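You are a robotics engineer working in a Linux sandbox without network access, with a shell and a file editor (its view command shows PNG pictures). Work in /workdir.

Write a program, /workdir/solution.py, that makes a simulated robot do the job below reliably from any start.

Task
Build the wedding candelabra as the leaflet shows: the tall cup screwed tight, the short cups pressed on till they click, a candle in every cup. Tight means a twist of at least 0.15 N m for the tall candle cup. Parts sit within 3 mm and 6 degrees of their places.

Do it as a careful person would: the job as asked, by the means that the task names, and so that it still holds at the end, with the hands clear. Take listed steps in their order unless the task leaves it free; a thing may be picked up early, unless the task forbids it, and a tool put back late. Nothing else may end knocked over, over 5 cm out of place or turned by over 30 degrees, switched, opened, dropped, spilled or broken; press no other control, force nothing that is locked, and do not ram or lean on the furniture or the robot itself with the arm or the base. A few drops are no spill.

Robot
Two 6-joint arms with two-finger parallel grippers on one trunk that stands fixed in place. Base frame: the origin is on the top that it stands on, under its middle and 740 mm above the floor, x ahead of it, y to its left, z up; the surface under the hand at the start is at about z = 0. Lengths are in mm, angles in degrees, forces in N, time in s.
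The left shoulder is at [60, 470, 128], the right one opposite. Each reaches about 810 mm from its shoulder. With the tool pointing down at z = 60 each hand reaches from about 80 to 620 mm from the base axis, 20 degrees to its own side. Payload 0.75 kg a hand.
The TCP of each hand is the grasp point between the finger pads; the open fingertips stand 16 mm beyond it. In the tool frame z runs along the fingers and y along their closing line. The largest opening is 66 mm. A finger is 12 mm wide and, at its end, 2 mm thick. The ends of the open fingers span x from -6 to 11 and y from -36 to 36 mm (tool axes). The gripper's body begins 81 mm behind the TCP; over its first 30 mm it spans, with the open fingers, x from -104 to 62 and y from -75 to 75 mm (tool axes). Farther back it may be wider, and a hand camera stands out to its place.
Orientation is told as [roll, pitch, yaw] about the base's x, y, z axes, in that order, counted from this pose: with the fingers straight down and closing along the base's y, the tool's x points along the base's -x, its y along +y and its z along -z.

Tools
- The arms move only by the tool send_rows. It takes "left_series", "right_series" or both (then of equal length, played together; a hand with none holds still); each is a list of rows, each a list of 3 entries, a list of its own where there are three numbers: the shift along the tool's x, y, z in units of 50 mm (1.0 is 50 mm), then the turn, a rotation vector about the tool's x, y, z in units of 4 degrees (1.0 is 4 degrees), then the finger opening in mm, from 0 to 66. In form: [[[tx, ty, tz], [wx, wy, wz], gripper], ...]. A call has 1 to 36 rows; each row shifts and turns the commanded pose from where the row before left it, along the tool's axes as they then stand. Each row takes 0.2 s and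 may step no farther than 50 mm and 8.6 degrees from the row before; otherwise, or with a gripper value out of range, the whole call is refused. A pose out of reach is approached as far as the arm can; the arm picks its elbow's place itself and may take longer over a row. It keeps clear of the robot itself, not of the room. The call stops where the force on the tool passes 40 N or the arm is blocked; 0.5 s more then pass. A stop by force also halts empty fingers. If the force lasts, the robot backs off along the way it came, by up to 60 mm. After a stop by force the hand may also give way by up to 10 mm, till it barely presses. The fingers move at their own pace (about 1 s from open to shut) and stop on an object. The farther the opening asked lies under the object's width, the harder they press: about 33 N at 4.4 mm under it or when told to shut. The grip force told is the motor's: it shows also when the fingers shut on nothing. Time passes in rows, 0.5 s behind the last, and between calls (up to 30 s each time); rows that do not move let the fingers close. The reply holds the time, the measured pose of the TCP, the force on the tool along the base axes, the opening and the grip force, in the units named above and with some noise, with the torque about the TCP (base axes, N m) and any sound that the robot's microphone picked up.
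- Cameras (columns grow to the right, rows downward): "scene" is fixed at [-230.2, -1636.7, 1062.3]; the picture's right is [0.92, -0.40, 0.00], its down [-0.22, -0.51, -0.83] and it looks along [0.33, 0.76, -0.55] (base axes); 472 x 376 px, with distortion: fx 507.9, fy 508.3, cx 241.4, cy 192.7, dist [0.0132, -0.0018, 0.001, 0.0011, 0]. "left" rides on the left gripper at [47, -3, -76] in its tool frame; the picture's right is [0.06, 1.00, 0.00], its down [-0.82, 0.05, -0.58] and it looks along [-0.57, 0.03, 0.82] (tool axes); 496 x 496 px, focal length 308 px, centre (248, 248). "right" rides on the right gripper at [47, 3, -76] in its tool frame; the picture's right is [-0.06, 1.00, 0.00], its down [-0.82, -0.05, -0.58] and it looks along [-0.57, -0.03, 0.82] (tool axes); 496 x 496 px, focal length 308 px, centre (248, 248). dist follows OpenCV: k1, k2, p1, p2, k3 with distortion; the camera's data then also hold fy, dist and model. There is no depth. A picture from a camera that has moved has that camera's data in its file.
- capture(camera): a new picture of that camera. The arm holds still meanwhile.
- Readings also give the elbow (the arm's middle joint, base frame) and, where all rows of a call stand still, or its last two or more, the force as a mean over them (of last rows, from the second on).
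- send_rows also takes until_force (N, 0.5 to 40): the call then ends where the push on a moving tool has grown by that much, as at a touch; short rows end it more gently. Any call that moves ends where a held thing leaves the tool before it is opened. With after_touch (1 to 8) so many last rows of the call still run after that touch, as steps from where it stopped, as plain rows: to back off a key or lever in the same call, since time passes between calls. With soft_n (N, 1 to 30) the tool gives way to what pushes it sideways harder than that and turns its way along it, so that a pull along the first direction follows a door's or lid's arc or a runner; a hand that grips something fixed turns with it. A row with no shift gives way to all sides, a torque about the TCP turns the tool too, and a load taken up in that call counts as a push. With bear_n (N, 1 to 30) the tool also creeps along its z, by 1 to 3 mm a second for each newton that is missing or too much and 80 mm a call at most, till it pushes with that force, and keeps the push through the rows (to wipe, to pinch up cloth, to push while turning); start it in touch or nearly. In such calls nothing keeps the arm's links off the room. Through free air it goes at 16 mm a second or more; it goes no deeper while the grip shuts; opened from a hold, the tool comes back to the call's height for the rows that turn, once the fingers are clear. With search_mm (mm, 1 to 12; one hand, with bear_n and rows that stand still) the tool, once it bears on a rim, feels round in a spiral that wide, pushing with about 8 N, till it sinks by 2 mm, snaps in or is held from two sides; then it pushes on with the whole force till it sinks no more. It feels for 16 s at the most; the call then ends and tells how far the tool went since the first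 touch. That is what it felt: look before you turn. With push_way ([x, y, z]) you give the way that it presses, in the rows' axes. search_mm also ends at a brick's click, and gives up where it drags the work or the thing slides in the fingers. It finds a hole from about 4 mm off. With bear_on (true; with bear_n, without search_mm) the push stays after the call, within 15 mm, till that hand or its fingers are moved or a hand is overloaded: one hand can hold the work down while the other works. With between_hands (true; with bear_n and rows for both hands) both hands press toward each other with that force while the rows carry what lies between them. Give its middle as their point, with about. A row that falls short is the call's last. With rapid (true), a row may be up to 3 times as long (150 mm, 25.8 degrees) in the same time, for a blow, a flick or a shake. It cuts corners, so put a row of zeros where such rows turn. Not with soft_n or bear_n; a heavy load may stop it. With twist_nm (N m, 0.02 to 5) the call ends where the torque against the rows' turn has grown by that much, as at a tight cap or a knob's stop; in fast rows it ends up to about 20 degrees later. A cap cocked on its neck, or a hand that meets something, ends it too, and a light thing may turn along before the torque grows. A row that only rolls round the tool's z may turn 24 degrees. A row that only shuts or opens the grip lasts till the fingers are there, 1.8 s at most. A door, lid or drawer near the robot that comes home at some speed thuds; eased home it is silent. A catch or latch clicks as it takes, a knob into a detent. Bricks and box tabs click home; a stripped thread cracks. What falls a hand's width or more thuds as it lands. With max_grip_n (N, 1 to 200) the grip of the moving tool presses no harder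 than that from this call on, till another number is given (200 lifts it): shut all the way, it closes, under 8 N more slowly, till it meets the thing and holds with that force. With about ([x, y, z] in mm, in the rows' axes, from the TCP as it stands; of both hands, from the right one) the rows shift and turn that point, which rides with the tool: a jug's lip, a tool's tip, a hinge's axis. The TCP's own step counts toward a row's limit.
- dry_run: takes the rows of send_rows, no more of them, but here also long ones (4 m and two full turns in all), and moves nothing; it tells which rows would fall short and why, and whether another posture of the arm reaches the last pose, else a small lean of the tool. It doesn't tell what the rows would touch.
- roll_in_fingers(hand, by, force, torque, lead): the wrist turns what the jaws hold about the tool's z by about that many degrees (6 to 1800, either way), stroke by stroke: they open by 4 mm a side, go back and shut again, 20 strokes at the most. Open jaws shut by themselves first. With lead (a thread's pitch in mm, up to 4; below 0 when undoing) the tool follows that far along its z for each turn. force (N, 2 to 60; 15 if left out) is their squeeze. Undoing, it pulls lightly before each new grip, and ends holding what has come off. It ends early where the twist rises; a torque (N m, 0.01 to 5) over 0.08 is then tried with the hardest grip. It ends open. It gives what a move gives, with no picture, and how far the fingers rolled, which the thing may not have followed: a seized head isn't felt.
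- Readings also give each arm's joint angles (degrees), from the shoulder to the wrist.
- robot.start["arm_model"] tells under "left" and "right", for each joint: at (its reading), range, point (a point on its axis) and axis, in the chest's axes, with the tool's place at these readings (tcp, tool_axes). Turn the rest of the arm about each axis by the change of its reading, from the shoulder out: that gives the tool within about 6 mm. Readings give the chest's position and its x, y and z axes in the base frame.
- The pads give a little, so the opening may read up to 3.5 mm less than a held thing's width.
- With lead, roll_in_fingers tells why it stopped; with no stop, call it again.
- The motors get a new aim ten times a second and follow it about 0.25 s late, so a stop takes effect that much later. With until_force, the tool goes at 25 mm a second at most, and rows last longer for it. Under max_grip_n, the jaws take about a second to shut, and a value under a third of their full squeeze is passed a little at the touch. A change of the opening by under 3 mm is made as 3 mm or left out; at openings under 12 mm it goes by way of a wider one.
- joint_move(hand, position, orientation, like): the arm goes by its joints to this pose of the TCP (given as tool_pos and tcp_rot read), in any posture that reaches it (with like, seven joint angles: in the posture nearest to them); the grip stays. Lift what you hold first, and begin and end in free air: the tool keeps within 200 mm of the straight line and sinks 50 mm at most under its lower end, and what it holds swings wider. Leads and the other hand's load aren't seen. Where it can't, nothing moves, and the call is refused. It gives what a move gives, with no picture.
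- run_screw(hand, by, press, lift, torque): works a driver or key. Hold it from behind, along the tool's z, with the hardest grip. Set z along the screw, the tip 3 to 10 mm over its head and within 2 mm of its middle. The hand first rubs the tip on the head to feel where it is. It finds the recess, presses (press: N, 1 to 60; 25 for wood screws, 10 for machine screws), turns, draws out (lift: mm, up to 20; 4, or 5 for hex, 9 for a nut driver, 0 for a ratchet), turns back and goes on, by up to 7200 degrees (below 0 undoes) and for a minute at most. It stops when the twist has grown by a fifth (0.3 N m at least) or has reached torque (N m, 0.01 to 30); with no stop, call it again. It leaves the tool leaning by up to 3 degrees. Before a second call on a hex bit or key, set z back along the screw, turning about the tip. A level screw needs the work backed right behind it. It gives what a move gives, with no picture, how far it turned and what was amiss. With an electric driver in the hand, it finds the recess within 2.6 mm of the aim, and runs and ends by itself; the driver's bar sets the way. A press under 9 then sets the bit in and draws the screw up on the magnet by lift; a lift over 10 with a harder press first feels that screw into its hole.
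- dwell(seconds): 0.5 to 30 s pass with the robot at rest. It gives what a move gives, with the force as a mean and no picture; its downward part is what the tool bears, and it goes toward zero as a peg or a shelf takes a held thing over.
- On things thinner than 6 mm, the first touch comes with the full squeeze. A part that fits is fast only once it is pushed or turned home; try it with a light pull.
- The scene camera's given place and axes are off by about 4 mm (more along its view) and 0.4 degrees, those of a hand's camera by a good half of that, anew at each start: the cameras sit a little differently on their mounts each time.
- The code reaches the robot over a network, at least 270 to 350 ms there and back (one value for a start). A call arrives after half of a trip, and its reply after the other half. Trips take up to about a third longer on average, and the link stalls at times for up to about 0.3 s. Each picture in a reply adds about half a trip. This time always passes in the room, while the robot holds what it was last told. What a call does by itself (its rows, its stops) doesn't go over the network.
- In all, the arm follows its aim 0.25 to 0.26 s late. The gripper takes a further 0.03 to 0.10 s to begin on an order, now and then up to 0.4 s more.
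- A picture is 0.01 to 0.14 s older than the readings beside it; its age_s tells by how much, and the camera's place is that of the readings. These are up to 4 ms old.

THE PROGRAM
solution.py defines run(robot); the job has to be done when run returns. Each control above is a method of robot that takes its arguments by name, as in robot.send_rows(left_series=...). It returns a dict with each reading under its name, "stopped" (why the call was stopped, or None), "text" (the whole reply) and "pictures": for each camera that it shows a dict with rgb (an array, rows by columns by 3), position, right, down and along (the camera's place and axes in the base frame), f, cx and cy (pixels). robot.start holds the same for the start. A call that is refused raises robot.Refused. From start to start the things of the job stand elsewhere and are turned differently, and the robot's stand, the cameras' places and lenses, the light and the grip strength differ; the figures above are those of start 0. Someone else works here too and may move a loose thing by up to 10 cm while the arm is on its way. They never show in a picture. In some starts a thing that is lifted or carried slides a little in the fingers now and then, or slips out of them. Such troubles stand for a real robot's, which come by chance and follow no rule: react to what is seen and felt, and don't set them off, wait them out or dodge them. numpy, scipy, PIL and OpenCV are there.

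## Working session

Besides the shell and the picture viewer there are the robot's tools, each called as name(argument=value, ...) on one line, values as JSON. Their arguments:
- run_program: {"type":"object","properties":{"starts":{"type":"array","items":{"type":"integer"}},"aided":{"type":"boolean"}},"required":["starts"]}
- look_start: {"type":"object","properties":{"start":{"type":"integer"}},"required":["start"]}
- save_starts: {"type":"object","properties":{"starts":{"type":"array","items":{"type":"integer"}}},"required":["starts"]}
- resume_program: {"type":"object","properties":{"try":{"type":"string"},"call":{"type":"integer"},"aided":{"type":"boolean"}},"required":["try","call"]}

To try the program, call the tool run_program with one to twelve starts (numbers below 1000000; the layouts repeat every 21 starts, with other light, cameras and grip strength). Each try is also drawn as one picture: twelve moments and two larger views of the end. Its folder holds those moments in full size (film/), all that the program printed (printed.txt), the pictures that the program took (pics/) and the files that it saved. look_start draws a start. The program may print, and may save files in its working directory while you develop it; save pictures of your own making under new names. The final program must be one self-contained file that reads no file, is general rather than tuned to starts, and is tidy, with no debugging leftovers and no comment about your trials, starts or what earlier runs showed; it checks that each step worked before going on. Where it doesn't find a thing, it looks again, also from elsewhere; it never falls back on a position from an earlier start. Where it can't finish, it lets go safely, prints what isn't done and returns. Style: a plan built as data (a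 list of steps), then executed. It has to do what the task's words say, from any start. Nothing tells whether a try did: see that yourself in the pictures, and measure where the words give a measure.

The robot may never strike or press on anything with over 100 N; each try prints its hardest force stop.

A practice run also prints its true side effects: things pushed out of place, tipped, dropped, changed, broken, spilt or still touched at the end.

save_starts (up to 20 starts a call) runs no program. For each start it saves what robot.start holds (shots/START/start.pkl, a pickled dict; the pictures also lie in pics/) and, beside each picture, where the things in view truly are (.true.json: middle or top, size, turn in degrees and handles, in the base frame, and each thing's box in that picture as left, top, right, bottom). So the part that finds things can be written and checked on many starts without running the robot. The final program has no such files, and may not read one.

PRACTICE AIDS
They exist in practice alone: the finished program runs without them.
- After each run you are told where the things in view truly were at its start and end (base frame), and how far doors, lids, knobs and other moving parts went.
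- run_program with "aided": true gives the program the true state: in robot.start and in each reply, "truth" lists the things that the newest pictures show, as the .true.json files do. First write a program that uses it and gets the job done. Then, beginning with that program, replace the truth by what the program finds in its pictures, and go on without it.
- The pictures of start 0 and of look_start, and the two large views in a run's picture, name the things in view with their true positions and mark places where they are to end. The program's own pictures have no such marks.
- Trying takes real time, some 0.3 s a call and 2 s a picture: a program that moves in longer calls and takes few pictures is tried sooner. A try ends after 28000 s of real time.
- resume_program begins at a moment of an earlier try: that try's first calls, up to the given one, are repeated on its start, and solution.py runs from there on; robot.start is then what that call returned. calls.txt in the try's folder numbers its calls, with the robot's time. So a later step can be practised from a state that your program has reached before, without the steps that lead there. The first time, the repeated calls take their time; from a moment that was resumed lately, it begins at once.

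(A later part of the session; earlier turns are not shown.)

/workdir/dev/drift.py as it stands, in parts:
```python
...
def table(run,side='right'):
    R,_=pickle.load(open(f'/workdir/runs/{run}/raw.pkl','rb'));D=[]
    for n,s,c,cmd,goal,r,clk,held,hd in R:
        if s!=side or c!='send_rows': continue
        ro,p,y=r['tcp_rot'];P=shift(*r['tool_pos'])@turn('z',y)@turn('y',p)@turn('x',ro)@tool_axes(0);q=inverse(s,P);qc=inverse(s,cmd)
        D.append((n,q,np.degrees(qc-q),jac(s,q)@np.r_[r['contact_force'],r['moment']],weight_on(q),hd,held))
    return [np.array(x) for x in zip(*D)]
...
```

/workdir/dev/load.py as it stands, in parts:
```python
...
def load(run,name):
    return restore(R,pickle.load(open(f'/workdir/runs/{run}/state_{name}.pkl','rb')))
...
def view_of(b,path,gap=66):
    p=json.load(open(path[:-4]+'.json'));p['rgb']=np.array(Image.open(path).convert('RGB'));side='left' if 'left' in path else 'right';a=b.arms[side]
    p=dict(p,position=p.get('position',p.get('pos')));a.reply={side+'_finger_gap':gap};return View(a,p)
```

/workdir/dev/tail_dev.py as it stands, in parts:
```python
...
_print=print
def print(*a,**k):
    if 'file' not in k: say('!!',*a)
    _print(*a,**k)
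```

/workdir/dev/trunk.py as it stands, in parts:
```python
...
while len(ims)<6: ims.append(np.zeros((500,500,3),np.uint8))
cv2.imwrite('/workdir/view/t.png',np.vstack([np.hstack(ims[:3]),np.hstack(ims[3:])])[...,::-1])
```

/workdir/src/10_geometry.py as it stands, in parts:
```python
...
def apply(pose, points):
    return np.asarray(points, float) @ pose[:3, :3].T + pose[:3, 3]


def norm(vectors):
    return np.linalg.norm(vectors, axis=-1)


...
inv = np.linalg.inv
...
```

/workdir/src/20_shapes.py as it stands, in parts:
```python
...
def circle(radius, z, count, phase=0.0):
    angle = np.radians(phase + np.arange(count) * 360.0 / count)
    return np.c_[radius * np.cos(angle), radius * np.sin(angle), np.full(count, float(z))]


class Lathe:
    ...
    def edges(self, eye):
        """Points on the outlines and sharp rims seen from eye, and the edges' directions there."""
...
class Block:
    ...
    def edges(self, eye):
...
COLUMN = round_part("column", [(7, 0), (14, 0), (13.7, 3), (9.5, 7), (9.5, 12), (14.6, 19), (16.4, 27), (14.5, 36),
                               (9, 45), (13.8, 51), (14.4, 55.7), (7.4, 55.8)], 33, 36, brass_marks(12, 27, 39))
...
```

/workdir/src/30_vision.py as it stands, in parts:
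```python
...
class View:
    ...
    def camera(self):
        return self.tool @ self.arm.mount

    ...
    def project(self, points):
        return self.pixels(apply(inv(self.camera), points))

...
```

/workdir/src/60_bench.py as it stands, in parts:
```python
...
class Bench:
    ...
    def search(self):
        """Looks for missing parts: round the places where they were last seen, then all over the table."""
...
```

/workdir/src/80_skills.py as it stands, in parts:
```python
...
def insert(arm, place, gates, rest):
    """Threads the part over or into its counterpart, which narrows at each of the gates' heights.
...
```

```bash
cd /workdir; sed -n '/^>> insert column/,/^>> let_go/p' runs/023_start16/log.txt | cut -c1-120
```

```text
>> insert column [ 351.1 -116.6   33.3] held [13.5  0.2 33.7 -0.1 14.8 -0.3]
#211 r n1 at [ 350.9 -117.9  135.8] miss [-1.1 -0.7 -1.3] F [ 6.7 -1.1  1.7] S0.7 gap 31.9   
#212 r n1 at [ 350.4 -116.8  133.5] miss [-0.6  0.4  0.6] F [ 2.0 -0.3  1.8] S1.3 gap 31.9   
#213 r n1 at [ 351.0 -116.0  130.8] miss [0.4 0.5 2.1] F [-0.0 -0.3  1.4] S1.1 gap 31.9   
#214 r n1 at [ 350.8 -115.9  124.0] miss [ 0.3  0.7 -0.5] F [-1.2 -0.0 -0.2] S0.2 gap 31.9   
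#215 r n1 at [ 350.6 -116.4  121.0] miss [-0.3  0.5  0.7] F [ 0.6 -0.3  1.9] S1.5 gap 31.9   
#216 r n1 at [ 350.9 -117.3  120.3] miss [-0.7 -0.3 -0.1] F [-2.7  0.5 -2.0] S-1.4 gap 31.9   
#217 r n1 at [ 352.0 -116.8  120.5] miss [ 0.5 -0.8  0.1] F [ 0.6  0.3 -0.8] S-1.2 gap 31.9   
#218 r n1 at [ 351.0 -115.8  120.3] miss [ 0.5  0.6 -0.1] F [-0.6 -0.2 -1.8] S-1.7 gap 31.9   
#219 r n1 at [ 352.2 -116.8  120.3] miss [ 0.5 -1.0 -0.0] F [-0.3  0.2 -0.3] S-0.1 gap 31.9   
#220 r n1 at [ 351.0 -118.1  120.2] miss [-1.2 -0.9 -0.1] F [-0.0 -0.8 -2.9] S-2.6 gap 31.9   
#221 r n1 at [ 350.3 -116.3  120.3] miss [-0.4  0.8 -0.0] F [ 1.7 -0.1 -0.5] S-0.9 gap 31.9   
#222 r n1 at [ 352.3 -117.3  120.4] miss [ 0.2 -1.3  0.1] F [ 0.2  0.3 -1.7] S-1.6 gap 31.9   
#223 r n1 at [ 351.5 -116.7  120.4] miss [ 0.2 -0.3  0.1] F [-2.0 -0.9 -1.4] S-1.1 gap 31.9   
#224 r n1 at [ 351.9 -115.7  120.5] miss [1.2 0.0 0.2] F [-1.5  0.6  0.5] S0.6 gap 31.9   
#225 r n1 at [ 352.0 -115.8  118.3] miss [ 1.2 -0.2 -2.0] F [-2.0  0.2 -1.1] S-1.1 gap 31.9   
#226 r n1 at [ 352.4 -115.8  116.4] miss [ 1.4 -0.4 -3.9] F [-0.4  0.3  1.2] S0.8 gap 31.9   
#227 r n1 at [ 352.0 -116.4  111.7] miss [ 0.8 -0.5 -8.6] F [-4.4  0.2 -1.5] S-1.0 gap 31.9   
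#228 r n1 at [ 352.0 -116.3  105.5] miss [ 0.8 -0.4 -4.2] F [7.7 0.5 0.4] S-0.2 gap 31.5   
#229 r n1 at [ 352.4 -116.8  105.1] miss [ 0.7 -1.1 -4.6] F [ 0.6  0.0 -1.7] S-1.5 gap 31.5   
#230 r n1 at [ 350.9 -117.9  105.0] miss [-1.1 -0.7 -4.7] F [-1.9 -0.6 -2.5] S-2.1 gap 31.5   
#231 r n1 at [ 351.7 -115.8  105.4] miss [ 1.0  0.1 -4.3] F [ 0.4 -0.0 -0.4] S-0.8 gap 31.5   
#232 r n1 at [ 350.2 -117.5  104.9] miss [-1.3  0.0 -4.8] F [-3.5  0.6 -2.7] S-2.3 gap 31.5   
#233 r n1 at [ 352.2 -116.4  105.6] miss [ 0.9 -0.7 -4.1] F [-1.1  0.5 -1.7] S-2.0 gap 31.5   
#234 r n1 at [ 352.3 -116.2  105.6] miss [ 1.1 -0.6 -4.1] F [ 3.5 -0.3  0.7] S0.5 gap 31.5   
#235 r n1 at [ 351.3 -117.7  105.0] miss [-0.7 -0.8 -4.7] F [-1.1 -0.2 -1.4] S-1.0 gap 31.5   
#236 r n1 at [ 351.0 -116.5  105.2] miss [-0.0  0.1 -4.5] F [ 0.3  0.7 -1.0] S-1.4 gap 31.5   
#237 r n1 at [ 351.5 -116.5  104.4] miss [ 0.3 -0.2 -5.3] F [-3.1 -0.2 -0.4] S-0.2 gap 31.5   
#238 r n1 at [ 351.5 -116.7  103.7] miss [ 0.2 -0.3 -6.0] F [-0.1 -0.1  2.3] S2.0 gap 31.5   
#239 r n1 at [ 351.5 -116.8  103.4] miss [ 0.1 -0.4 -6.3] F [-2.6 -0.5  3.0] S2.7 gap 31.5   
#240 r n1 at [ 351.5 -116.8  100.2] miss [ 0.1 -0.4 -9.5] F [-2.9 -0.6  0.9] S1.1 gap 31.5   
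#241 r n1 at [ 351.3 -117.7   91.6] miss [-0.7 -0.9 -4.6] F [7.2 0.2 0.2] S-0.1 gap 31.5   
#242 r n1 at [ 351.2 -117.6   90.3] miss [-0.7 -0.8 -1.9] F [0.0 0.4 1.0] S0.7 gap 31.5   
#243 r n1 at [ 351.2 -116.9   89.6] miss [-0.2 -0.2  1.4] F [-0.7  0.7  4.6] S4.1 gap 31.5   
#244 r n1 at [ 351.3 -116.0   88.8] miss [0.5 0.3 4.6] F [-1.9  1.1  8.4] S7.7 gap 31.2   
#245 r n1 at [ 351.3 -116.5   92.6] miss [ 0.2 -0.1 -2.2] F [-1.3  1.3 -5.6] S-5.2 gap 30.8   
#246 r n1 at [ 351.1 -116.2   89.3] miss [0.3 0.2 0.7] F [1.6 1.7 2.3] S1.9 gap 30.8   
#247 r n1 at [ 351.0 -116.4   87.4] miss [0.1 0.2 2.7] F [-3.5  0.3  9.1] S8.5 gap 30.8   
#248 r n1 at [ 351.2 -116.8   91.7] miss [-0.1 -0.2 -1.6] F [-1.6  3.3 -4.6] S-4.3 gap 30.8   
#249 r n1 at [ 351.3 -116.6   92.5] miss [ 0.1 -0.1 -0.8] F [-2.1  1.9  2.8] S2.0 gap 30.8   
#250 r n1 at [ 351.3 -116.6   92.4] miss [ 0.1 -0.1 -0.9] F [-4.8  2.5 -0.4] S-1.0 gap 30.8   
#251 r n1 at [ 351.4 -116.6   92.5] miss [ 0.2 -0.2 -0.8] F [-6.9  2.5 -2.3] S-2.7 gap 30.8   
#252 r n1 at [ 352.1 -115.9   89.8] miss [-0.0  1.1  1.2] F [-4.7  1.2  6.0] S5.2 gap 30.8   
#253 r n1 at [ 352.3 -115.3   88.6] miss [0.5 1.3 4.0] F [-6.3  0.5 10.3] S9.4 gap 30.8   
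#254 r n1 at [ 352.1 -115.6   92.3] miss [ 1.4 -0.0 -2.3] F [ 0.3  1.2 -4.6] S-4.1 gap 30.8   
#255 r n1 at [ 352.7 -115.4   93.1] miss [ 2.0 -0.3 -1.5] F [-2.8 -0.2 -1.2] S-1.5 gap 30.8   
#256 r n1 at [ 352.6 -115.3   93.1] miss [ 1.9 -0.2 -1.5] F [-4.0 -0.0 -1.8] S-1.9 gap 30.8   
#257 r n1 at [ 352.6 -115.3   93.2] miss [ 2.0 -0.3 -1.4] F [-4.6  0.1 -0.9] S-1.0 gap 30.8   
#258 r n1 at [ 351.8 -115.3   90.5] miss [ 0.1 -0.8  1.3] F [-3.1 -1.1  3.7] S3.0 gap 30.8   
#259 r n1 at [ 351.9 -114.9   88.9] miss [ 0.4 -0.7  3.7] F [-5.6 -1.6  9.5] S8.6 gap 30.8   
#260 r n1 at [ 352.8 -114.8   95.3] miss [ 2.5 -0.0  0.4] F [-3.1  2.5 -4.5] S-4.3 gap 30.8   
#261 r n1 at [ 351.9 -115.0   96.2] miss [1.7 0.5 1.3] F [-0.9 -0.6 -4.5] S-3.8 gap 30.8   
#262 r n1 at [ 351.8 -114.9   96.5] miss [1.8 0.6 1.6] F [ 0.1 -0.0 -3.5] S-3.0 gap 30.8   
#263 r n1 at [ 350.9 -116.3   97.1] miss [0.0 0.3 2.2] F [ 0.9  0.3 -4.9] S-4.1 gap 30.8   
#264 r n1 at [ 350.7 -116.1   92.6] miss [ 1.3 -0.7 -0.5] F [7.7 0.0 0.4] S0.1 gap 30.8   
#265 r n1 at [ 351.0 -116.2   88.3] miss [ 1.4 -1.0 -0.8] F [ 3.9 -0.7  9.1] S8.9 gap 30.8   
#266 r n1 at [ 350.3 -116.8   91.2] miss [-0.7  0.4 -3.0] F [ 1.1  1.5 -5.2] S-4.7 gap 30.8   
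#267 r n1 at [ 350.8 -117.0   92.3] miss [-0.5 -0.1 -1.9] F [ 3.6  2.3 -1.8] S-1.2 gap 30.8   
#268 r n1 at [ 350.8 -117.0   92.4] miss [-0.5 -0.1 -1.8] F [ 2.3  2.0 -3.0] S-2.3 gap 30.8   
#269 r n1 at [ 350.7 -117.1   92.5] miss [-0.6 -0.0 -1.7] F [ 1.4  3.2 -4.6] S-3.9 gap 30.8   
#270 r n1 at [ 350.9 -117.2   88.4] miss [ 0.7  1.0 -0.1] F [8.6 2.5 2.3] S2.2 gap 30.8   
#271 r n1 at [ 350.9 -117.2   86.6] miss [0.7 1.0 2.1] F [2.4 0.8 8.4] S8.2 gap 30.8   
#272 r n1 at [ 350.6 -117.9   91.3] miss [-1.3 -0.6 -1.4] F [-1.4 -0.4 -4.3] S-4.0 gap 30.8   
#273 r n1 at [ 351.9 -116.6   91.9] miss [ 0.5 -0.6 -0.8] F [-2.8 -0.3  3.8] S2.9 gap 30.8   
#274 r n1 at [ 351.9 -116.6   91.8] miss [ 0.5 -0.6 -0.9] F [-6.6 -0.8  0.0] S-0.6 gap 30.8   
#275 r n1 at [ 352.0 -116.6   91.8] miss [ 0.6 -0.6 -0.9] F [-8.5 -1.4 -0.5] S-1.2 gap 30.8   
#276 r n1 at [ 352.3 -116.1   91.5] miss [-1.6 -0.4  3.7] F [-11.7   0.5   2.5] S1.8 gap 30.8   
#277 r n1 at [ 353.0 -114.2   89.9] miss [0.2 0.3 6.1] F [-7.1  1.6 12.1] S11.0 gap 30.8   
#278 r n1 at [ 352.8 -115.1   92.3] miss [ 2.2 -0.2 -3.6] F [ 1.8  1.7 -3.9] S-3.6 gap 30.8   
#279 r n1 at [ 352.1 -114.5   92.7] miss [ 2.2  0.7 -3.2] F [ 2.0 -0.9 -1.0] S-1.0 gap 30.8   
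#280 r n1 at [ 352.1 -114.6   92.6] miss [ 2.1  0.6 -3.3] F [ 1.3 -1.4 -1.9] S-1.7 gap 30.8   
#281 r n1 at [ 352.0 -114.7   92.7] miss [ 2.0  0.6 -3.2] F [ 1.4 -2.5 -3.1] S-2.3 gap 30.8   
#282 r n1 at [ 351.8 -114.9   91.1] miss [ 1.6 -2.1  2.4] F [ 3.6 -0.4  1.5] S1.3 gap 30.8   
#283 r n1 at [ 352.2 -115.0   88.2] miss [ 1.7 -2.5  3.5] F [-0.6 -0.2 10.0] S9.5 gap 30.8   
#284 r n1 at [ 352.2 -115.7   93.2] miss [ 1.4 -0.1 -0.9] F [-1.1  0.2 -3.1] S-2.8 gap 30.8   
#285 r n1 at [ 351.6 -116.3   94.2] miss [ 0.6 -0.2  0.1] F [ 5.3  0.4 -2.2] S-1.6 gap 30.8   
#286 r n1 at [ 351.3 -116.7   94.2] miss [ 0.1 -0.2  0.1] F [ 5.4 -0.1 -2.8] S-1.9 gap 30.8   
#287 r n1 at [ 350.0 -119.2   94.2] miss [-2.6 -0.9  0.1] F [ 3.5 -1.4 -0.8] S0.0 gap 30.8   
#288 r n1 at [ 349.4 -118.9   88.4] miss [-0.0 -0.4 -1.8] F [11.2  0.1  0.6] S0.8 gap 30.8   
#289 r n1 at [ 349.4 -118.9   85.7] miss [-0.1 -0.4 -0.6] F [ 6.3 -0.2  2.2] S2.4 gap 30.8   
#290 r n1 at [ 349.4 -118.9   83.2] miss [-0.1 -0.4  0.9] F [ 5.6 -1.2  3.1] S3.1 gap 30.8   
#291 r n1 at [ 349.2 -118.7   81.0] miss [-0.1 -0.1  2.7] F [ 2.4 -2.0  3.5] S3.3 gap 30.8   
#292 r n1 at [ 349.5 -119.1   77.1] miss [-0.1 -0.6  2.8] F [ 2.8 -1.5  2.2] S2.1 gap 30.8   
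#293 r n1 at [ 349.6 -119.2   74.1] miss [-0.2 -0.7  3.8] F [ 3.8 -0.9  2.8] S3.0 gap 30.8   
#294 r n1 at [ 349.5 -119.1   69.4] miss [-0.1 -0.6  3.1] F [ 3.3 -0.8  2.8] S2.8 gap 30.8   
#295 r n1 at [ 349.6 -119.2   65.6] miss [-0.1 -0.8  3.3] F [ 2.9 -2.0  3.0] S3.0 gap 30.8   
#296 r n1 at [ 349.6 -119.1   61.7] miss [-0.1 -0.7  3.4] F [ 1.7 -1.4  3.6] S3.5 gap 30.8   
#297 r n1 at [ 350.0 -119.2   56.7] miss [ 0.1 -1.1  2.4] F [ 3.1 -1.5  3.7] S3.8 gap 30.8   
#298 r n1 at [ 349.7 -119.4   53.1] miss [-0.2 -1.0  2.8] F [ 2.4 -2.5  2.4] S2.4 gap 30.8   
#299 r n1 at [ 349.9 -119.4   48.9] miss [-0.1 -1.1  2.6] F [ 1.0 -1.8  3.4] S3.3 gap 30.8   
#300 r n1 at [ 349.9 -119.6   45.1] miss [-0.2 -1.2  2.8] F [ 1.5 -2.3  3.8] S3.7 gap 30.8   
#301 r n1 at [ 349.7 -119.5   42.9] miss [-0.3 -1.0  2.6] F [ 2.4 -2.2  3.6] S3.7 gap 30.8   
#302 r n1 at [ 349.8 -119.4   41.6] miss [-0.1 -1.0  3.3] F [ 1.7 -1.4  3.5] S3.5 gap 30.8   
#303 r n1 at [ 349.7 -119.5   38.9] miss [-0.3 -1.0  2.6] F [ 2.7 -1.7  3.7] S3.8 gap 30.8   
#304 r n1 at [ 349.8 -119.4   36.3] miss [-0.2 -1.0  2.0] F [ 2.9 -1.7  2.4] S2.5 gap 30.8   
#305 r n1 at [ 349.8 -119.5   35.6] miss [-0.2 -1.1  3.3] F [-0.3 -2.7 10.4] S9.8 gap 30.8   
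>> let_go column at [ 351.1 -116.6   34.6] off [-1.4 -2.9  1.0]
```

```bash
cd /workdir; cat > dev/bias.py <<'E'
import sys,glob,re,numpy as np
np.set_printoptions(suppress=True,precision=1,linewidth=200,floatmode='fixed',sign=' ')
name=sys.argv[1];zs=eval(sys.argv[2])
num=lambda s:np.array(s.split(),float)
for f in sorted(sum((glob.glob(f'/workdir/runs/{r}_start*/log.txt') for r in sys.argv[3:]),[])):
    L=open(f).read().split('\n')
    for i,l in enumerate(L):
        if l.startswith('>> insert '+name):
            P=num(re.search(r'\[(.*?)\]',l).group(1));held=num(re.search(r'held \[(.*?)\]',l).group(1));R=[]
            for m in L[i+1:]:
                if m.startswith(('>>','!!')): break
                g=re.match(r'#\d+ (\w) n\d+ at \[(.*?)\] miss \[(.*?)\] F \[(.*?)\] S(\S+) gap (\S+)',m)
                if g: R.append(np.r_[num(g.group(2))-P,num(g.group(4)),float(g.group(5)),float(g.group(6))]);side=g.group(1)
            R=np.array(R);u=P[:2]-(60,-470 if side=='r' else 470);r=np.linalg.norm(u);u/=r;R[:,:2]=R[:,:2]@np.array([u,[-u[1],u[0]]]).T
            out=[]
            for z in zs:
                k=np.nonzero(R[:,2]<z)[0]
                if len(k): out.append('%s'%R[k[0],:2])
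            stuck=[R[k,:3] for k in range(1,len(R)-1) if R[k,6]>6 and R[k+1,2]>R[k,2]+2]
            print(f.split('/')[-2][:3],f.split('/')[-2][9:].ljust(2),'r%.0f t%.0f n%d'%(r,held[4],len(R)),*out,'| stuck',*stuck[:3])
E
python3 dev/bias.py column "(64,50,30,10)" 019 022 023; echo;  python3 dev/bias.py crosspiece "(12,7,3)" 019 022 023
```

```text
019 0  r328 t15 n51 [-0.7 -1.0] [-0.7 -0.6] [ 0.0 -0.4] [-0.3 -0.1] | stuck [ 1.6 -0.8 55.6] [ 0.4 -0.8 54.7] [ 0.1 -0.6 53.2]
019 1  r469 t14 n34 [-1.8 -0.7] [-2.5 -1.0] [-2.6 -1.8] [-2.3 -1.6] | stuck
019 2  r464 t15 n44 [-0.8 -0.8] [-1.6 -0.6] [-1.5 -1.1] [-1.0 -1.1] | stuck [-1.9 -0.8 40.1]
019 3  r409 t14 n58 [ 0.6 -0.0] [-0.2 -0.7] [ 0.5 -0.7] [ 1.3 -0.4] | stuck [  1.4   0.4  55.2] [ 0.8 -0.2 54.7] [ 0.3 -0.5 50.3]
019 4  r451 t15 n74 [ 0.6 -0.7] | stuck [ 1.8 -0.3 56.8] [  3.2   1.0  57.1] [  1.6   0.1  57.0]
019 5  r450 t15 n84 [-1.0 -0.3] [-1.1  0.8] [-0.6  0.8] [-0.5  0.5] | stuck [-0.6  0.6 68.3] [ 0.1 -0.4 69.2] [-1.2  0.7 39.7]
019 6  r388 t0 n35 [-1.4  0.1] [-1.6  0.3] [-1.5  0.1] [-1.8 -0.1] | stuck
019 7  r334 t14 n38 [-1.2 -0.1] [-1.1  0.5] [-1.1  0.7] [-1.2  0.9] | stuck
022 10 r440 t14 n38 [-0.4  0.3] [-0.9  0.3] [-1.6 -0.0] [-1.1  0.5] | stuck
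022 2  r464 t15 n40 [-1.4 -0.0] [-1.8 -0.6] [-1.7 -0.8] [-1.4 -0.8] | stuck
022 4  r450 t14 n78 [-1.3  0.2] [-1.3  0.2] [ 1.7  0.8] [ 1.5  0.5] | stuck [-1.3  0.2 48.9] [-0.0  0.4 50.8] [ 1.3 -0.3 52.6]
022 5  r450 t14 n67 [-1.3  0.6] [-1.8  0.3] [-1.9  0.5] [-1.9  0.3] | stuck [-1.5  0.2 67.1] [-0.5 -0.7 68.2] [-0.7 -0.1 67.1]
022 6  r388 t0 n40 [-0.8 -0.9] [-1.1 -0.6] [-1.8 -0.3] [-0.6 -0.6] | stuck
022 7  r334 t15 n44 [-1.3 -0.4] [-0.4  0.0] [-0.9  0.1] [-0.3 -0.2] | stuck [-0.3  0.7 55.1]
022 9  r336 t15 n35 [-1.2  0.1] [-1.9  0.1] [-2.7 -0.2] [-1.9  0.2] | stuck
023 11 r485 t0 n45 [-1.8  0.3] [-1.4  0.5] [-0.9  0.8] [-0.9  1.0] | stuck
023 12 r440 t14 n75 [ 0.5 -0.2] [ 0.7  0.2] [-1.2 -0.6] [-1.7 -0.7] | stuck [  3.0   1.1  54.1] [  1.0   0.5  50.8] [  0.7   0.2  49.0]
023 13 r453 t15 n46 [-1.0 -1.5] [-1.3 -2.6] [-2.0 -3.5] [-1.5 -2.8] | stuck
023 14 r461 t15 n58 [ 0.7  0.5] [ 1.0  0.1] [ 0.0  1.1] [-0.1  1.5] | stuck [  0.4   0.6  55.5] [  1.0   0.1  49.1] [  1.0   0.9  46.6]
023 15 r463 t15 n59 [-1.3  0.5] [ 0.2  0.3] [ 2.1  1.2] [ 1.8  1.3] | stuck [ 0.5 -0.4 53.7] [  0.4   0.2  46.7] [  0.1   0.1  43.9]
023 16 r458 t15 n95 [-0.7 -0.9] [-2.9 -0.2] [-2.9 -0.4] [-3.1 -0.8] | stuck [  0.6   0.2  55.5] [  0.1   0.2  54.1] [ 1.8 -0.1 55.3]
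023 18 r424 t15 n79 [-0.3  1.0] | stuck [-1.1  0.8 51.5] [  1.1   0.7  54.7] [  3.7   0.6  58.3]
023 18 r420 t25 n71 [-0.1 -0.6] [-0.0 -0.1] [ 2.1  0.1] [ 1.8  0.2] | stuck [ 0.4 -1.0 65.4] [-0.0 -0.1 48.3] [ 0.7 -0.5 41.6]
023 19 r326 t15 n35 [-1.1  0.1] [-1.8 -0.1] [-2.5 -0.1] [-1.5  0.1] | stuck
023 4  r450 t15 n36 [-1.0  0.1] [-1.7  0.3] [-2.3  0.1] [-1.6  0.2] | stuck
023 5  r450 t14 n34 [-1.4  0.4] [-1.7  0.5] [-1.8  0.7] [-1.3  0.4] | stuck
023 8  r374 t15 n37 [-0.9  0.5] [-1.2 -0.4] [-1.6 -0.3] [-1.5 -0.2] | stuck

019 0  r329 t11 n20 [ 0.1 -0.6] [-0.5 -0.1] [-0.5 -0.1] | stuck
019 1  r469 t2 n28 [-2.3 -0.0] [-0.7 -0.1] [-1.3  0.1] | stuck
019 2  r465 t11 n34 [-0.9 -0.3] [-1.1  0.7] [-0.8  0.8] | stuck [-0.6  0.2  9.2] [-0.6  0.2  9.1]
019 3  r411 t10 n22 [-0.4  0.6] [-0.0 -0.3] [-0.0 -0.3] | stuck
019 5  r452 t2 n20 [-0.6 -0.7] [-1.1 -0.2] [-1.2 -0.1] | stuck
019 6  r388 t11 n24 [ 0.1  0.3] [-1.1 -0.8] [-1.0  0.4] | stuck
019 7  r334 t10 n36 [ 0.8 -0.2] [ 0.9  0.1] [ 1.3 -0.2] | stuck [ 1.7 -0.1  9.5] [ 2.5 -0.0  7.9] [ 2.2  0.2  7.9]
022 10 r441 t11 n27 [-1.3  0.2] [-1.5  0.2] [-0.9  0.1] | stuck
022 2  r465 t11 n38 [ 0.7  0.4] [-1.2  1.1] [-1.6  0.8] | stuck [-0.5  0.4  9.5] [ 0.5  0.5  9.8] [  0.6   0.4  10.1]
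022 4  r453 t11 n19 [ 1.1 -0.2] [-0.8  0.1] [-0.6  0.2] | stuck
022 5  r451 t2 n37 [-0.5 -0.4] [-0.8 -0.4] [-0.6 -0.4] | stuck [-0.7 -0.4  9.5]
022 6  r388 t11 n22 [-0.9  0.1] [-0.8 -0.4] [-0.8 -0.4] | stuck
022 7  r334 t10 n17 [-1.2 -0.6] [-1.0 -1.4] [-1.3 -1.2] | stuck
022 9  r336 t11 n23 [-0.5 -0.8] [-0.9 -0.8] [-0.5 -0.4] | stuck
023 11 r485 t11 n34 [-0.4 -0.3] [-0.5 -0.1] [-0.5 -0.1] | stuck
023 12 r440 t3 n29 [-0.3  0.5] [-0.9  0.5] [-0.6  0.3] | stuck
023 13 r452 t10 n35 [-0.6  1.7] [-0.8  0.2] [-0.7  0.5] | stuck
023 14 r462 t10 n29 [-0.1 -0.1] [-1.1  0.3] [-1.1  0.3] | stuck
023 15 r466 t10 n41 [-0.8  0.1] [-1.1  0.0] [-0.6  0.3] | stuck [ 0.8  0.3  9.6] [ 0.9  0.1  9.5] [  1.5   0.1  10.4]
023 16 r457 t20 n44 [ 0.0  0.0] [-1.1  0.2] [-0.8  0.5] | stuck [-0.1 -0.2  9.8] [-0.0 -0.1  9.5] [ 1.8 -0.0 11.0]
023 19 r327 t10 n20 [-0.0 -0.3] [-0.8 -0.4] [-1.0  0.0] | stuck
023 4  r450 t11 n46 [ 0.6  0.1] [-0.4  0.6] [-0.4  0.3] | stuck [ 0.5 -0.1  9.2] [ 0.1 -0.0  8.5] [ 1.8 -0.4 10.7]
023 5  r451 t2 n33 [-0.7 -0.3] [-0.8 -0.4] [-0.8 -0.4] | stuck
023 8  r375 t10 n22 [-1.3  0.1] [-0.5 -0.1] [-0.5  0.2] | stuck
```

```bash
cd /workdir; cat > dev/bias2.py <<'E'
import sys,glob,re,numpy as np,collections
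np.set_printoptions(suppress=True,precision=2,linewidth=200,floatmode='fixed',sign=' ')
num=lambda s:np.array(s.split(),float)
T=collections.defaultdict(list)
for f in sorted(sum((glob.glob(f'/workdir/runs/{r}_start*/log.txt') for r in sys.argv[1:]),[])):
    L=open(f).read().split('\n')
    for i,l in enumerate(L):
        if l.startswith('>> insert '):
            name=l[10:l.index(' [')]
            P=num(re.search(r'\[(.*?)\]',l).group(1));held=num(re.search(r'held \[(.*?)\]',l).group(1));R=[]
            for m in L[i+1:]:
                if m.startswith(('>>','!!')): break
                g=re.match(r'#\d+ (\w) n\d+ at \[(.*?)\] miss \[(.*?)\] F \[(.*?)\] S(\S+) gap (\S+)',m)
                if g: R.append(np.r_[num(g.group(2))-P,num(g.group(4)),float(g.group(5)),float(g.group(6))]);side=g.group(1)
            if not m.startswith('>> let_go'): continue
            R=np.array(R);u=P[:2]-(60,-470 if side=='r' else 470);r=np.linalg.norm(u);u/=r;R[:,:2]=R[:,:2]@np.array([u,[-u[1],u[0]]]).T
            k=-1 if name not in('tall cup','column') else max(j for j in range(len(R)) if R[j,6]>3)-(name=='column')*3 if (R[:,6]>3).any() else -1
            T[name,side].append(R[k,:3])
for k,v in T.items(): v=np.array(v);print(k,len(v),'median',np.median(v,0),'sd',v.std(0),'max',abs(v).max(0))
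E
python3 dev/bias2.py 019 022 023; grep -h -A1 "^>> sight_seat" runs/02[23]*/log.txt | grep fit | python3 -c "
import sys,re,collections,numpy as np
T=collections.defaultdict(list)
for l in sys.stdin:
    m=re.search(r'fit\d+ (.*?) q(\S+) d \[(.*?)\]',l);T[m.group(1)].append(np.array(m.group(3).split(),float))
np.set_printoptions(suppress=True,precision=2)
for k,v in T.items(): print(k,len(v),np.median(v,0),np.std(v,0))
"
```

```text
('rose ring', 'r') 28 median [ 0.64  0.20  0.60] sd [ 0.75  0.80  1.83] max [ 1.82  2.23  5.30]
('column', 'r') 25 median [-1.19  0.04  6.40] sd [ 1.22  0.92  2.67] max [  2.99   2.72  15.30]
('crosspiece', 'r') 24 median [-0.50 -0.03  1.60] sd [ 0.50  0.42  0.38] max [ 1.34  1.20  2.50]
('tall cup', 'r') 20 median [ 0.38 -0.08  8.00] sd [ 0.72  0.37  0.36] max [ 1.88  0.85  8.40]
('drip dish', 'r') 65 median [ 0.86  0.00 -0.50] sd [ 0.87  0.38  1.32] max [ 4.08  1.02  6.30]
('short cup', 'r') 72 median [ 0.23 -0.02  2.50] sd [ 0.71  0.32  0.54] max [ 2.56  0.68  3.50]
('candle', 'r') 66 median [ 2.29 -0.17 -0.40] sd [ 1.08  0.53  0.75] max [ 5.32  1.73  3.50]
('drip dish', 'l') 10 median [ 0.93  0.34  0.55] sd [ 0.83  0.45  0.53] max [ 3.12  0.97  1.30]
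('candle', 'l') 15 median [ 2.55 -0.03 -0.20] sd [ 1.26  1.01  0.68] max [ 6.30  1.98  1.50]
```

```bash
cd /workdir; cat > /tmp/b.py <<'E'
import sys;sys.path.insert(0,'/workdir/dev')
from load import *
from load import _print
import re
np.set_printoptions(precision=2,sign=' ')
num=lambda s:np.array(s.split(),float)
out=[]
for d in sorted(glob.glob('/workdir/runs/02[23]_start*')):
    try: S=pickle.load(open(d+'/state_survey.pkl','rb'))
    except Exception: continue
    c=S['things'][0][1][:2,3];u=c-(60,-470);u/=norm(u);M=np.array([u,[-u[1],u[0]]]);L=open(d+'/log.txt').read()
    P=[num(m) for m in re.findall(r'fit\d+ post q\S+ d \[.*?\] at \[(.*?)\]',L)][:3]
    C=[num(m) for m in re.findall(r'fit\d+ column q\S+ d \[.*?\] at \[(.*?)\]',L)];C=[x for x in C if abs(x[2]-34)<5 and norm(x[:2]-c)<9][:2]
    tr=re.search(r"'ble plinth', \[(.*?)\]",L);tr=tr and M@(np.array(tr.group(1).split(','),float)[:2]-c)
    _print(d[-11:],*[np.r_[M@(p[:2]-c),p[2]] for p in P],'col',*[np.r_[M@(p[:2]-c),p[2]-34] for p in C])
    if len(P)==3: out.append([np.r_[M@(p[:2]-c),p[2]] for p in P])
_print(np.median(out,0))
E
python3 /tmp/b.py; grep -h -A2 "^>> sight_seat" runs/02[23]*/log.txt | grep " fit" | python3 -c "
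import sys,re,collections,numpy as np
T=collections.defaultdict(list)
for l in sys.stdin:
    m=re.search(r'fit\d+ (.*?) q(\S+) d \[(.*?)\]',l);T[m.group(1)].append(np.array(m.group(3).split(),float))
np.set_printoptions(suppress=True,precision=2)
for k,v in T.items(): print(k,len(v),np.median(v,0),np.std(v,0))
"
```

```text
022_start10 [ 0.20  0.15 -0.10] [-0.38 -0.09 -0.20] [ 0.03 -0.26 -0.70] col [-2.21  0.04  3.30] [-0.95  0.87  0.00]
/022_start2 [ 0.16  0.15 -0.10] [-0.27  0.18 -0.10] [ 1.05 -0.14 -0.40] col [-1.37 -1.14  3.30] [ 0.15 -0.78 -0.20]
/022_start4 [ 0.56  0.22 -0.10] [ 0.18 -0.10 -0.10] [ 3.05  0.24 -0.30] col [-0.03 -0.16  3.60] [ 1.06  0.25  0.30]
/022_start5 [ 0.43  0.50 -0.30] [-0.01 -0.23 -0.40] [ 0.57 -0.15  0.30] col [-1.49  0.50  3.40] [-0.29 -0.20  0.10]
/022_start6 [-0.11 -0.35 -0.10] [ 0.34  0.05  0.10] [ 1.06 -0.02 -0.20] col [ 0.10 -0.40  4.30] [ 0.51 -0.22  0.20]
/022_start7 [ 0.20 -0.79 -0.20] [ 0.15 -0.21 -0.00] [ 0.65 -0.12 -0.20] col [-0.51  0.68  1.10] [-0.38  0.73  0.20]
/022_start8 [ 0.27  0.19 -0.10] col
/022_start9 [ 0.22 -0.62 -0.30] [ 0.86  0.85 -0.20] [ 1.08  0.85 -0.50] col [-1.20  0.33  3.30] [ 0.14  0.32  0.00]
023_start11 [ 0.44  0.20  0.20] [ 0.02 -0.09  0.10] [ 0.09 -0.16 -0.10] col [-1.96 -0.26  4.00] [-1.32 -0.46  0.00]
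023_start12 [ 0.55 -0.10 -0.10] [ 0.15  0.09 -0.40] [-0.34 -0.42 -0.90] col [-1.98 -1.09 -0.40] [-2.12 -1.07 -0.50]
023_start13 [ 0.33  0.21 -0.00] [ 1.14  1.71  0.70] [ 0.27  0.28 -0.60] col [ 0.04 -0.98  2.80] [-0.23  1.31 -0.20]
023_start14 [ 0.56  0.07  0.00] [ 0.68 -0.36 -0.90] [ 2.10 -0.43 -0.10] col [-0.65  1.53  3.70] [ 0.58  0.63  0.40]
023_start15 [ 0.73  0.15 -0.20] [ 0.27 -0.23 -0.30] [ 3.32 -0.30  0.10] col [ 0.72  1.57  3.60] [ 1.91  0.61  0.30]
023_start16 [ 0.47  0.22 -0.30] [ 0.25  0.17 -0.70] [-0.71 -0.23 -0.30] col [-3.30 -1.33  3.10] [-2.18 -0.02  0.30]
023_start17 [ 0.19  0.52 -0.00] col
023_start18 [ 0.32  0.10 -0.20] [ 0.73 -0.08 -0.30] [-3.81 -0.69  0.10] col [-3.52 -1.36  3.30]
023_start19 [ 0.30 -0.21 -0.30] [ 0.61 -0.03 -0.90] [ 1.02 -0.12 -0.60] col [-0.54 -0.58  3.00] [ 0.39 -0.48  0.30]
/023_start4 [ 0.53  0.41 -0.10] [-0.22 -0.10 -0.10] [ 0.02  0.24  0.40] col [-1.77  0.02  3.60] [-0.32  1.40  0.30]
/023_start5 [ 0.47  0.39 -0.30] [ 0.12 -0.14 -0.40] [ 0.48 -0.11 -0.20] col [-1.34  0.73  4.00] [ 0.25  0.34  0.00]
/023_start8 [ 0.56 -0.54 -0.50] [-0.37 -0.08 -0.00] [-0.09  0.07  0.40] col [-1.79 -0.13  3.60] [-0.42 -0.58  0.50]
[[ 0.43  0.15 -0.15]
 [ 0.17 -0.09 -0.20]
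 [ 0.53 -0.13 -0.20]]
rose ring 21 [-0.2  0.1 -0.3  0.  -0.2  0. ] [0.43 0.31 0.55 0.03 0.18 0.04]
column 19 [ 0.7  0.1 -1.2  0.  -0.3  0. ] [0.33 0.09 0.73 0.06 0.23 0.03]
crosspiece 17 [ 0.5  0.  -0.9  0.   0.5  0. ] [0.42 0.05 0.57 0.   0.16 0.  ]
tall cup 16 [ 0.6   0.   -0.6   0.   -0.05  0.  ] [0.77 0.17 1.35 0.17 0.29 0.  ]
drip dish 63 [-0.1  0.   0.   0.   0.2  0. ] [0.37 0.17 0.64 0.07 0.36 0.1 ]
short cup 60 [ 0.5  0.  -0.7  0.  -0.2  0. ] [0.39 0.07 0.71 0.09 0.34 0.06]
candle 74 [-0.5  -0.1   0.4   0.   -0.45  0.  ] [0.64 0.27 0.76 0.27 0.36 0.55]
```

```bash
cd /workdir; cat > /tmp/b.py <<'E'
import sys;sys.path.insert(0,'/workdir/dev')
from load import *
from load import _print
np.set_printoptions(precision=2,sign=' ')
ims=[]
for run in ('023_start4','023_start16','023_start5'):
    b=load(run,'survey');raw,V=pickle.load(open(f'/workdir/runs/{run}/raw.pkl','rb'))
    F=[v for v in V if v[1]=='column'];row=[]
    conf=[v for v in F if abs(v[2][2,3]-34)<3 and len(v[5])==1][0]
    for v,pose in ((F[0],F[0][3]),(F[1],F[1][2]),(conf,conf[2])):
        side,j,gap,n=v[5][0];f=f'/workdir/runs/{run}/pics/{n:03d}_{side}.png';w=view_of(b,f,gap)
        im=cv2.resize(np.array(Image.open(f).convert('RGB')),None,fx=4,fy=4,interpolation=cv2.INTER_CUBIC)
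        P,_=COLUMN.edges(apply(inv(pose),w.camera[:3,3]));u=w.project(apply(pose,P))
        for x,y in (u+.5)*4-.5: cv2.circle(im,(int(x+.5),int(y+.5)),2,(0,255,255),-1)
        h=int(np.ptp(u,axis=0).max()*.55*4);x,y=np.int32((u.min(0)+u.max(0))*2)
        row.append(cv2.resize(im[y-h:y+h,x-h:x+h],(480,480),interpolation=cv2.INTER_AREA))
    ims.append(np.hstack(row))
cv2.imwrite('/workdir/view/t.png',np.vstack(ims[:2])[...,::-1])
E
python3 /tmp/b.py
```

```text
Traceback (most recent call last):
  File "/tmp/b.py", line 11, in <module>
    side,j,gap,n=v[5][0];f=f'/workdir/runs/{run}/pics/{n:03d}_{side}.png';w=view_of(b,f,gap)
                                                                            ~~~~~~~^^^^^^^^^
  File "/workdir/dev/load.py", line 28, in view_of
    p=json.load(open(path[:-4]+'.json'));p['rgb']=np.array(Image.open(path).convert('RGB'));side='left' if 'left' in path else 'right';a=b.arms[side]
                ~~~~^^^^^^^^^^^^^^^^^^^
FileNotFoundError: [Errno 2] No such file or directory: '/workdir/runs/023_start4/pics/177_right.json'
```

View /workdir/view/t.png

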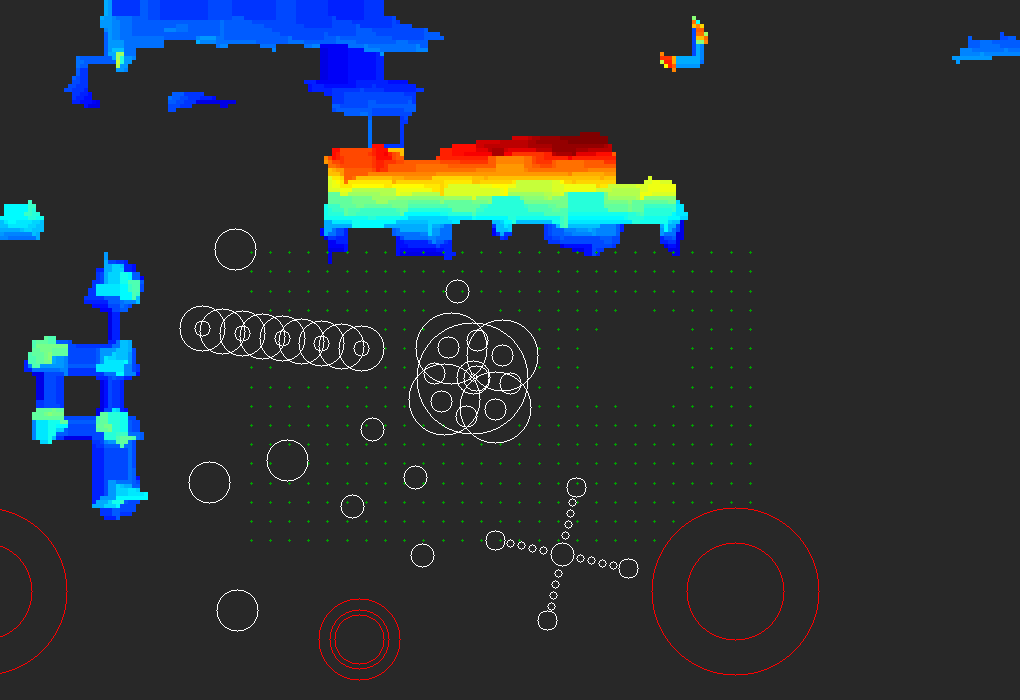

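```bash
cd /workdir; ls runs/023_start4/pics | grep -E "^1[6-9][0-9].*png" | tr '\n' ' '; grep -n "look" runs/023_start4/log.txt | head -8 | cut -c1-30; sed -n 172,180p runs/023_start4/calls.txt | cut -c1-100
```

```text
8:#113 look ('rose ring', [455
19:#122 look ('rose ring', [45
23:#124 look ('ble plinth', [3
27:#126 look ('ble plinth', [3
81:#174 look ('rose ring', [36
88:#177 look ('bra column', [3
101:#188 look ('bra column', [
105:#190 look ('bra column', [
172 301.1 s send_rows
173 303.7 s send_rows
174 304.1 s capture
175 312.4 s send_rows
176 313.7 s send_rows
177 314.0 s capture
178 315.4 s send_rows
179 316.4 s send_rows
180 317.5 s send_rows
```

```bash
cd /workdir; for r in 023_start4 023_start16 023_start14 022_start4 022_start6; do echo $r; ls runs/$r/pics | grep png | awk 'NR%12==0' | tr '\n' ' '; echo; done; du -sh runs; df -h /workdir | tail -1
```

```text
023_start4
028_right.png 059_right.png 089_left.png 103_left.png 1119_right.png 117_left.png 129_left.png 227_right.png 381_right.png 491_right.png 530_right.png 627_right.png 736_right.png 870_right.png 974_right.png 
023_start16
028_right.png 059_right.png 089_left.png 1051_right.png 1119_right.png 1141_right.png 1163_left.png 1228_right.png 1307_left.png 1370_right.png 146_right.png 238_right.png 453_right.png 536_right.png 669_right.png 762_right.png 863_right.png 981_right.png 
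023_start14
027_right.png 058_right.png 088_left.png 116_left.png 223_right.png 386_right.png 501_right.png 551_right.png 654_right.png 731_right.png 847_right.png 909_right.png 
022_start4
028_right.png 059_right.png 089_left.png 117_left.png 209_right.png 370_right.png 422_right.png 451_right.png 481_right.png 
022_start6
027_right.png 057_right.png 088_left.png 104_left.png 1118_right.png 1192_right.png 132_left.png 291_right.png 426_right.png 531_right.png 606_right.png 704_right.png 831_right.png 949_right.png 
3.2G	runs
/dev/vda        252G  4.6G   77G   6% /
```

```bash
cd /workdir; cat >> dev/load.py <<'E'
def pic_of(run,n):
    C=[int(l.split()[0]) for l in open(f'/workdir/runs/{run}/calls.txt') if 'capture' in l]
    P=sorted((f for f in glob.glob(f'/workdir/runs/{run}/pics/*.png') if '/000_' not in f),key=lambda f:int(f.split('/')[-1].split('_')[0]))
    return P[C.index(n)]
E
sed -i "s|f=f'/workdir/runs/{run}/pics/{n:03d}_{side}.png'|f=pic_of(run,n)|" /tmp/b.py; python3 /tmp/b.py
```

```text
(no output)
```

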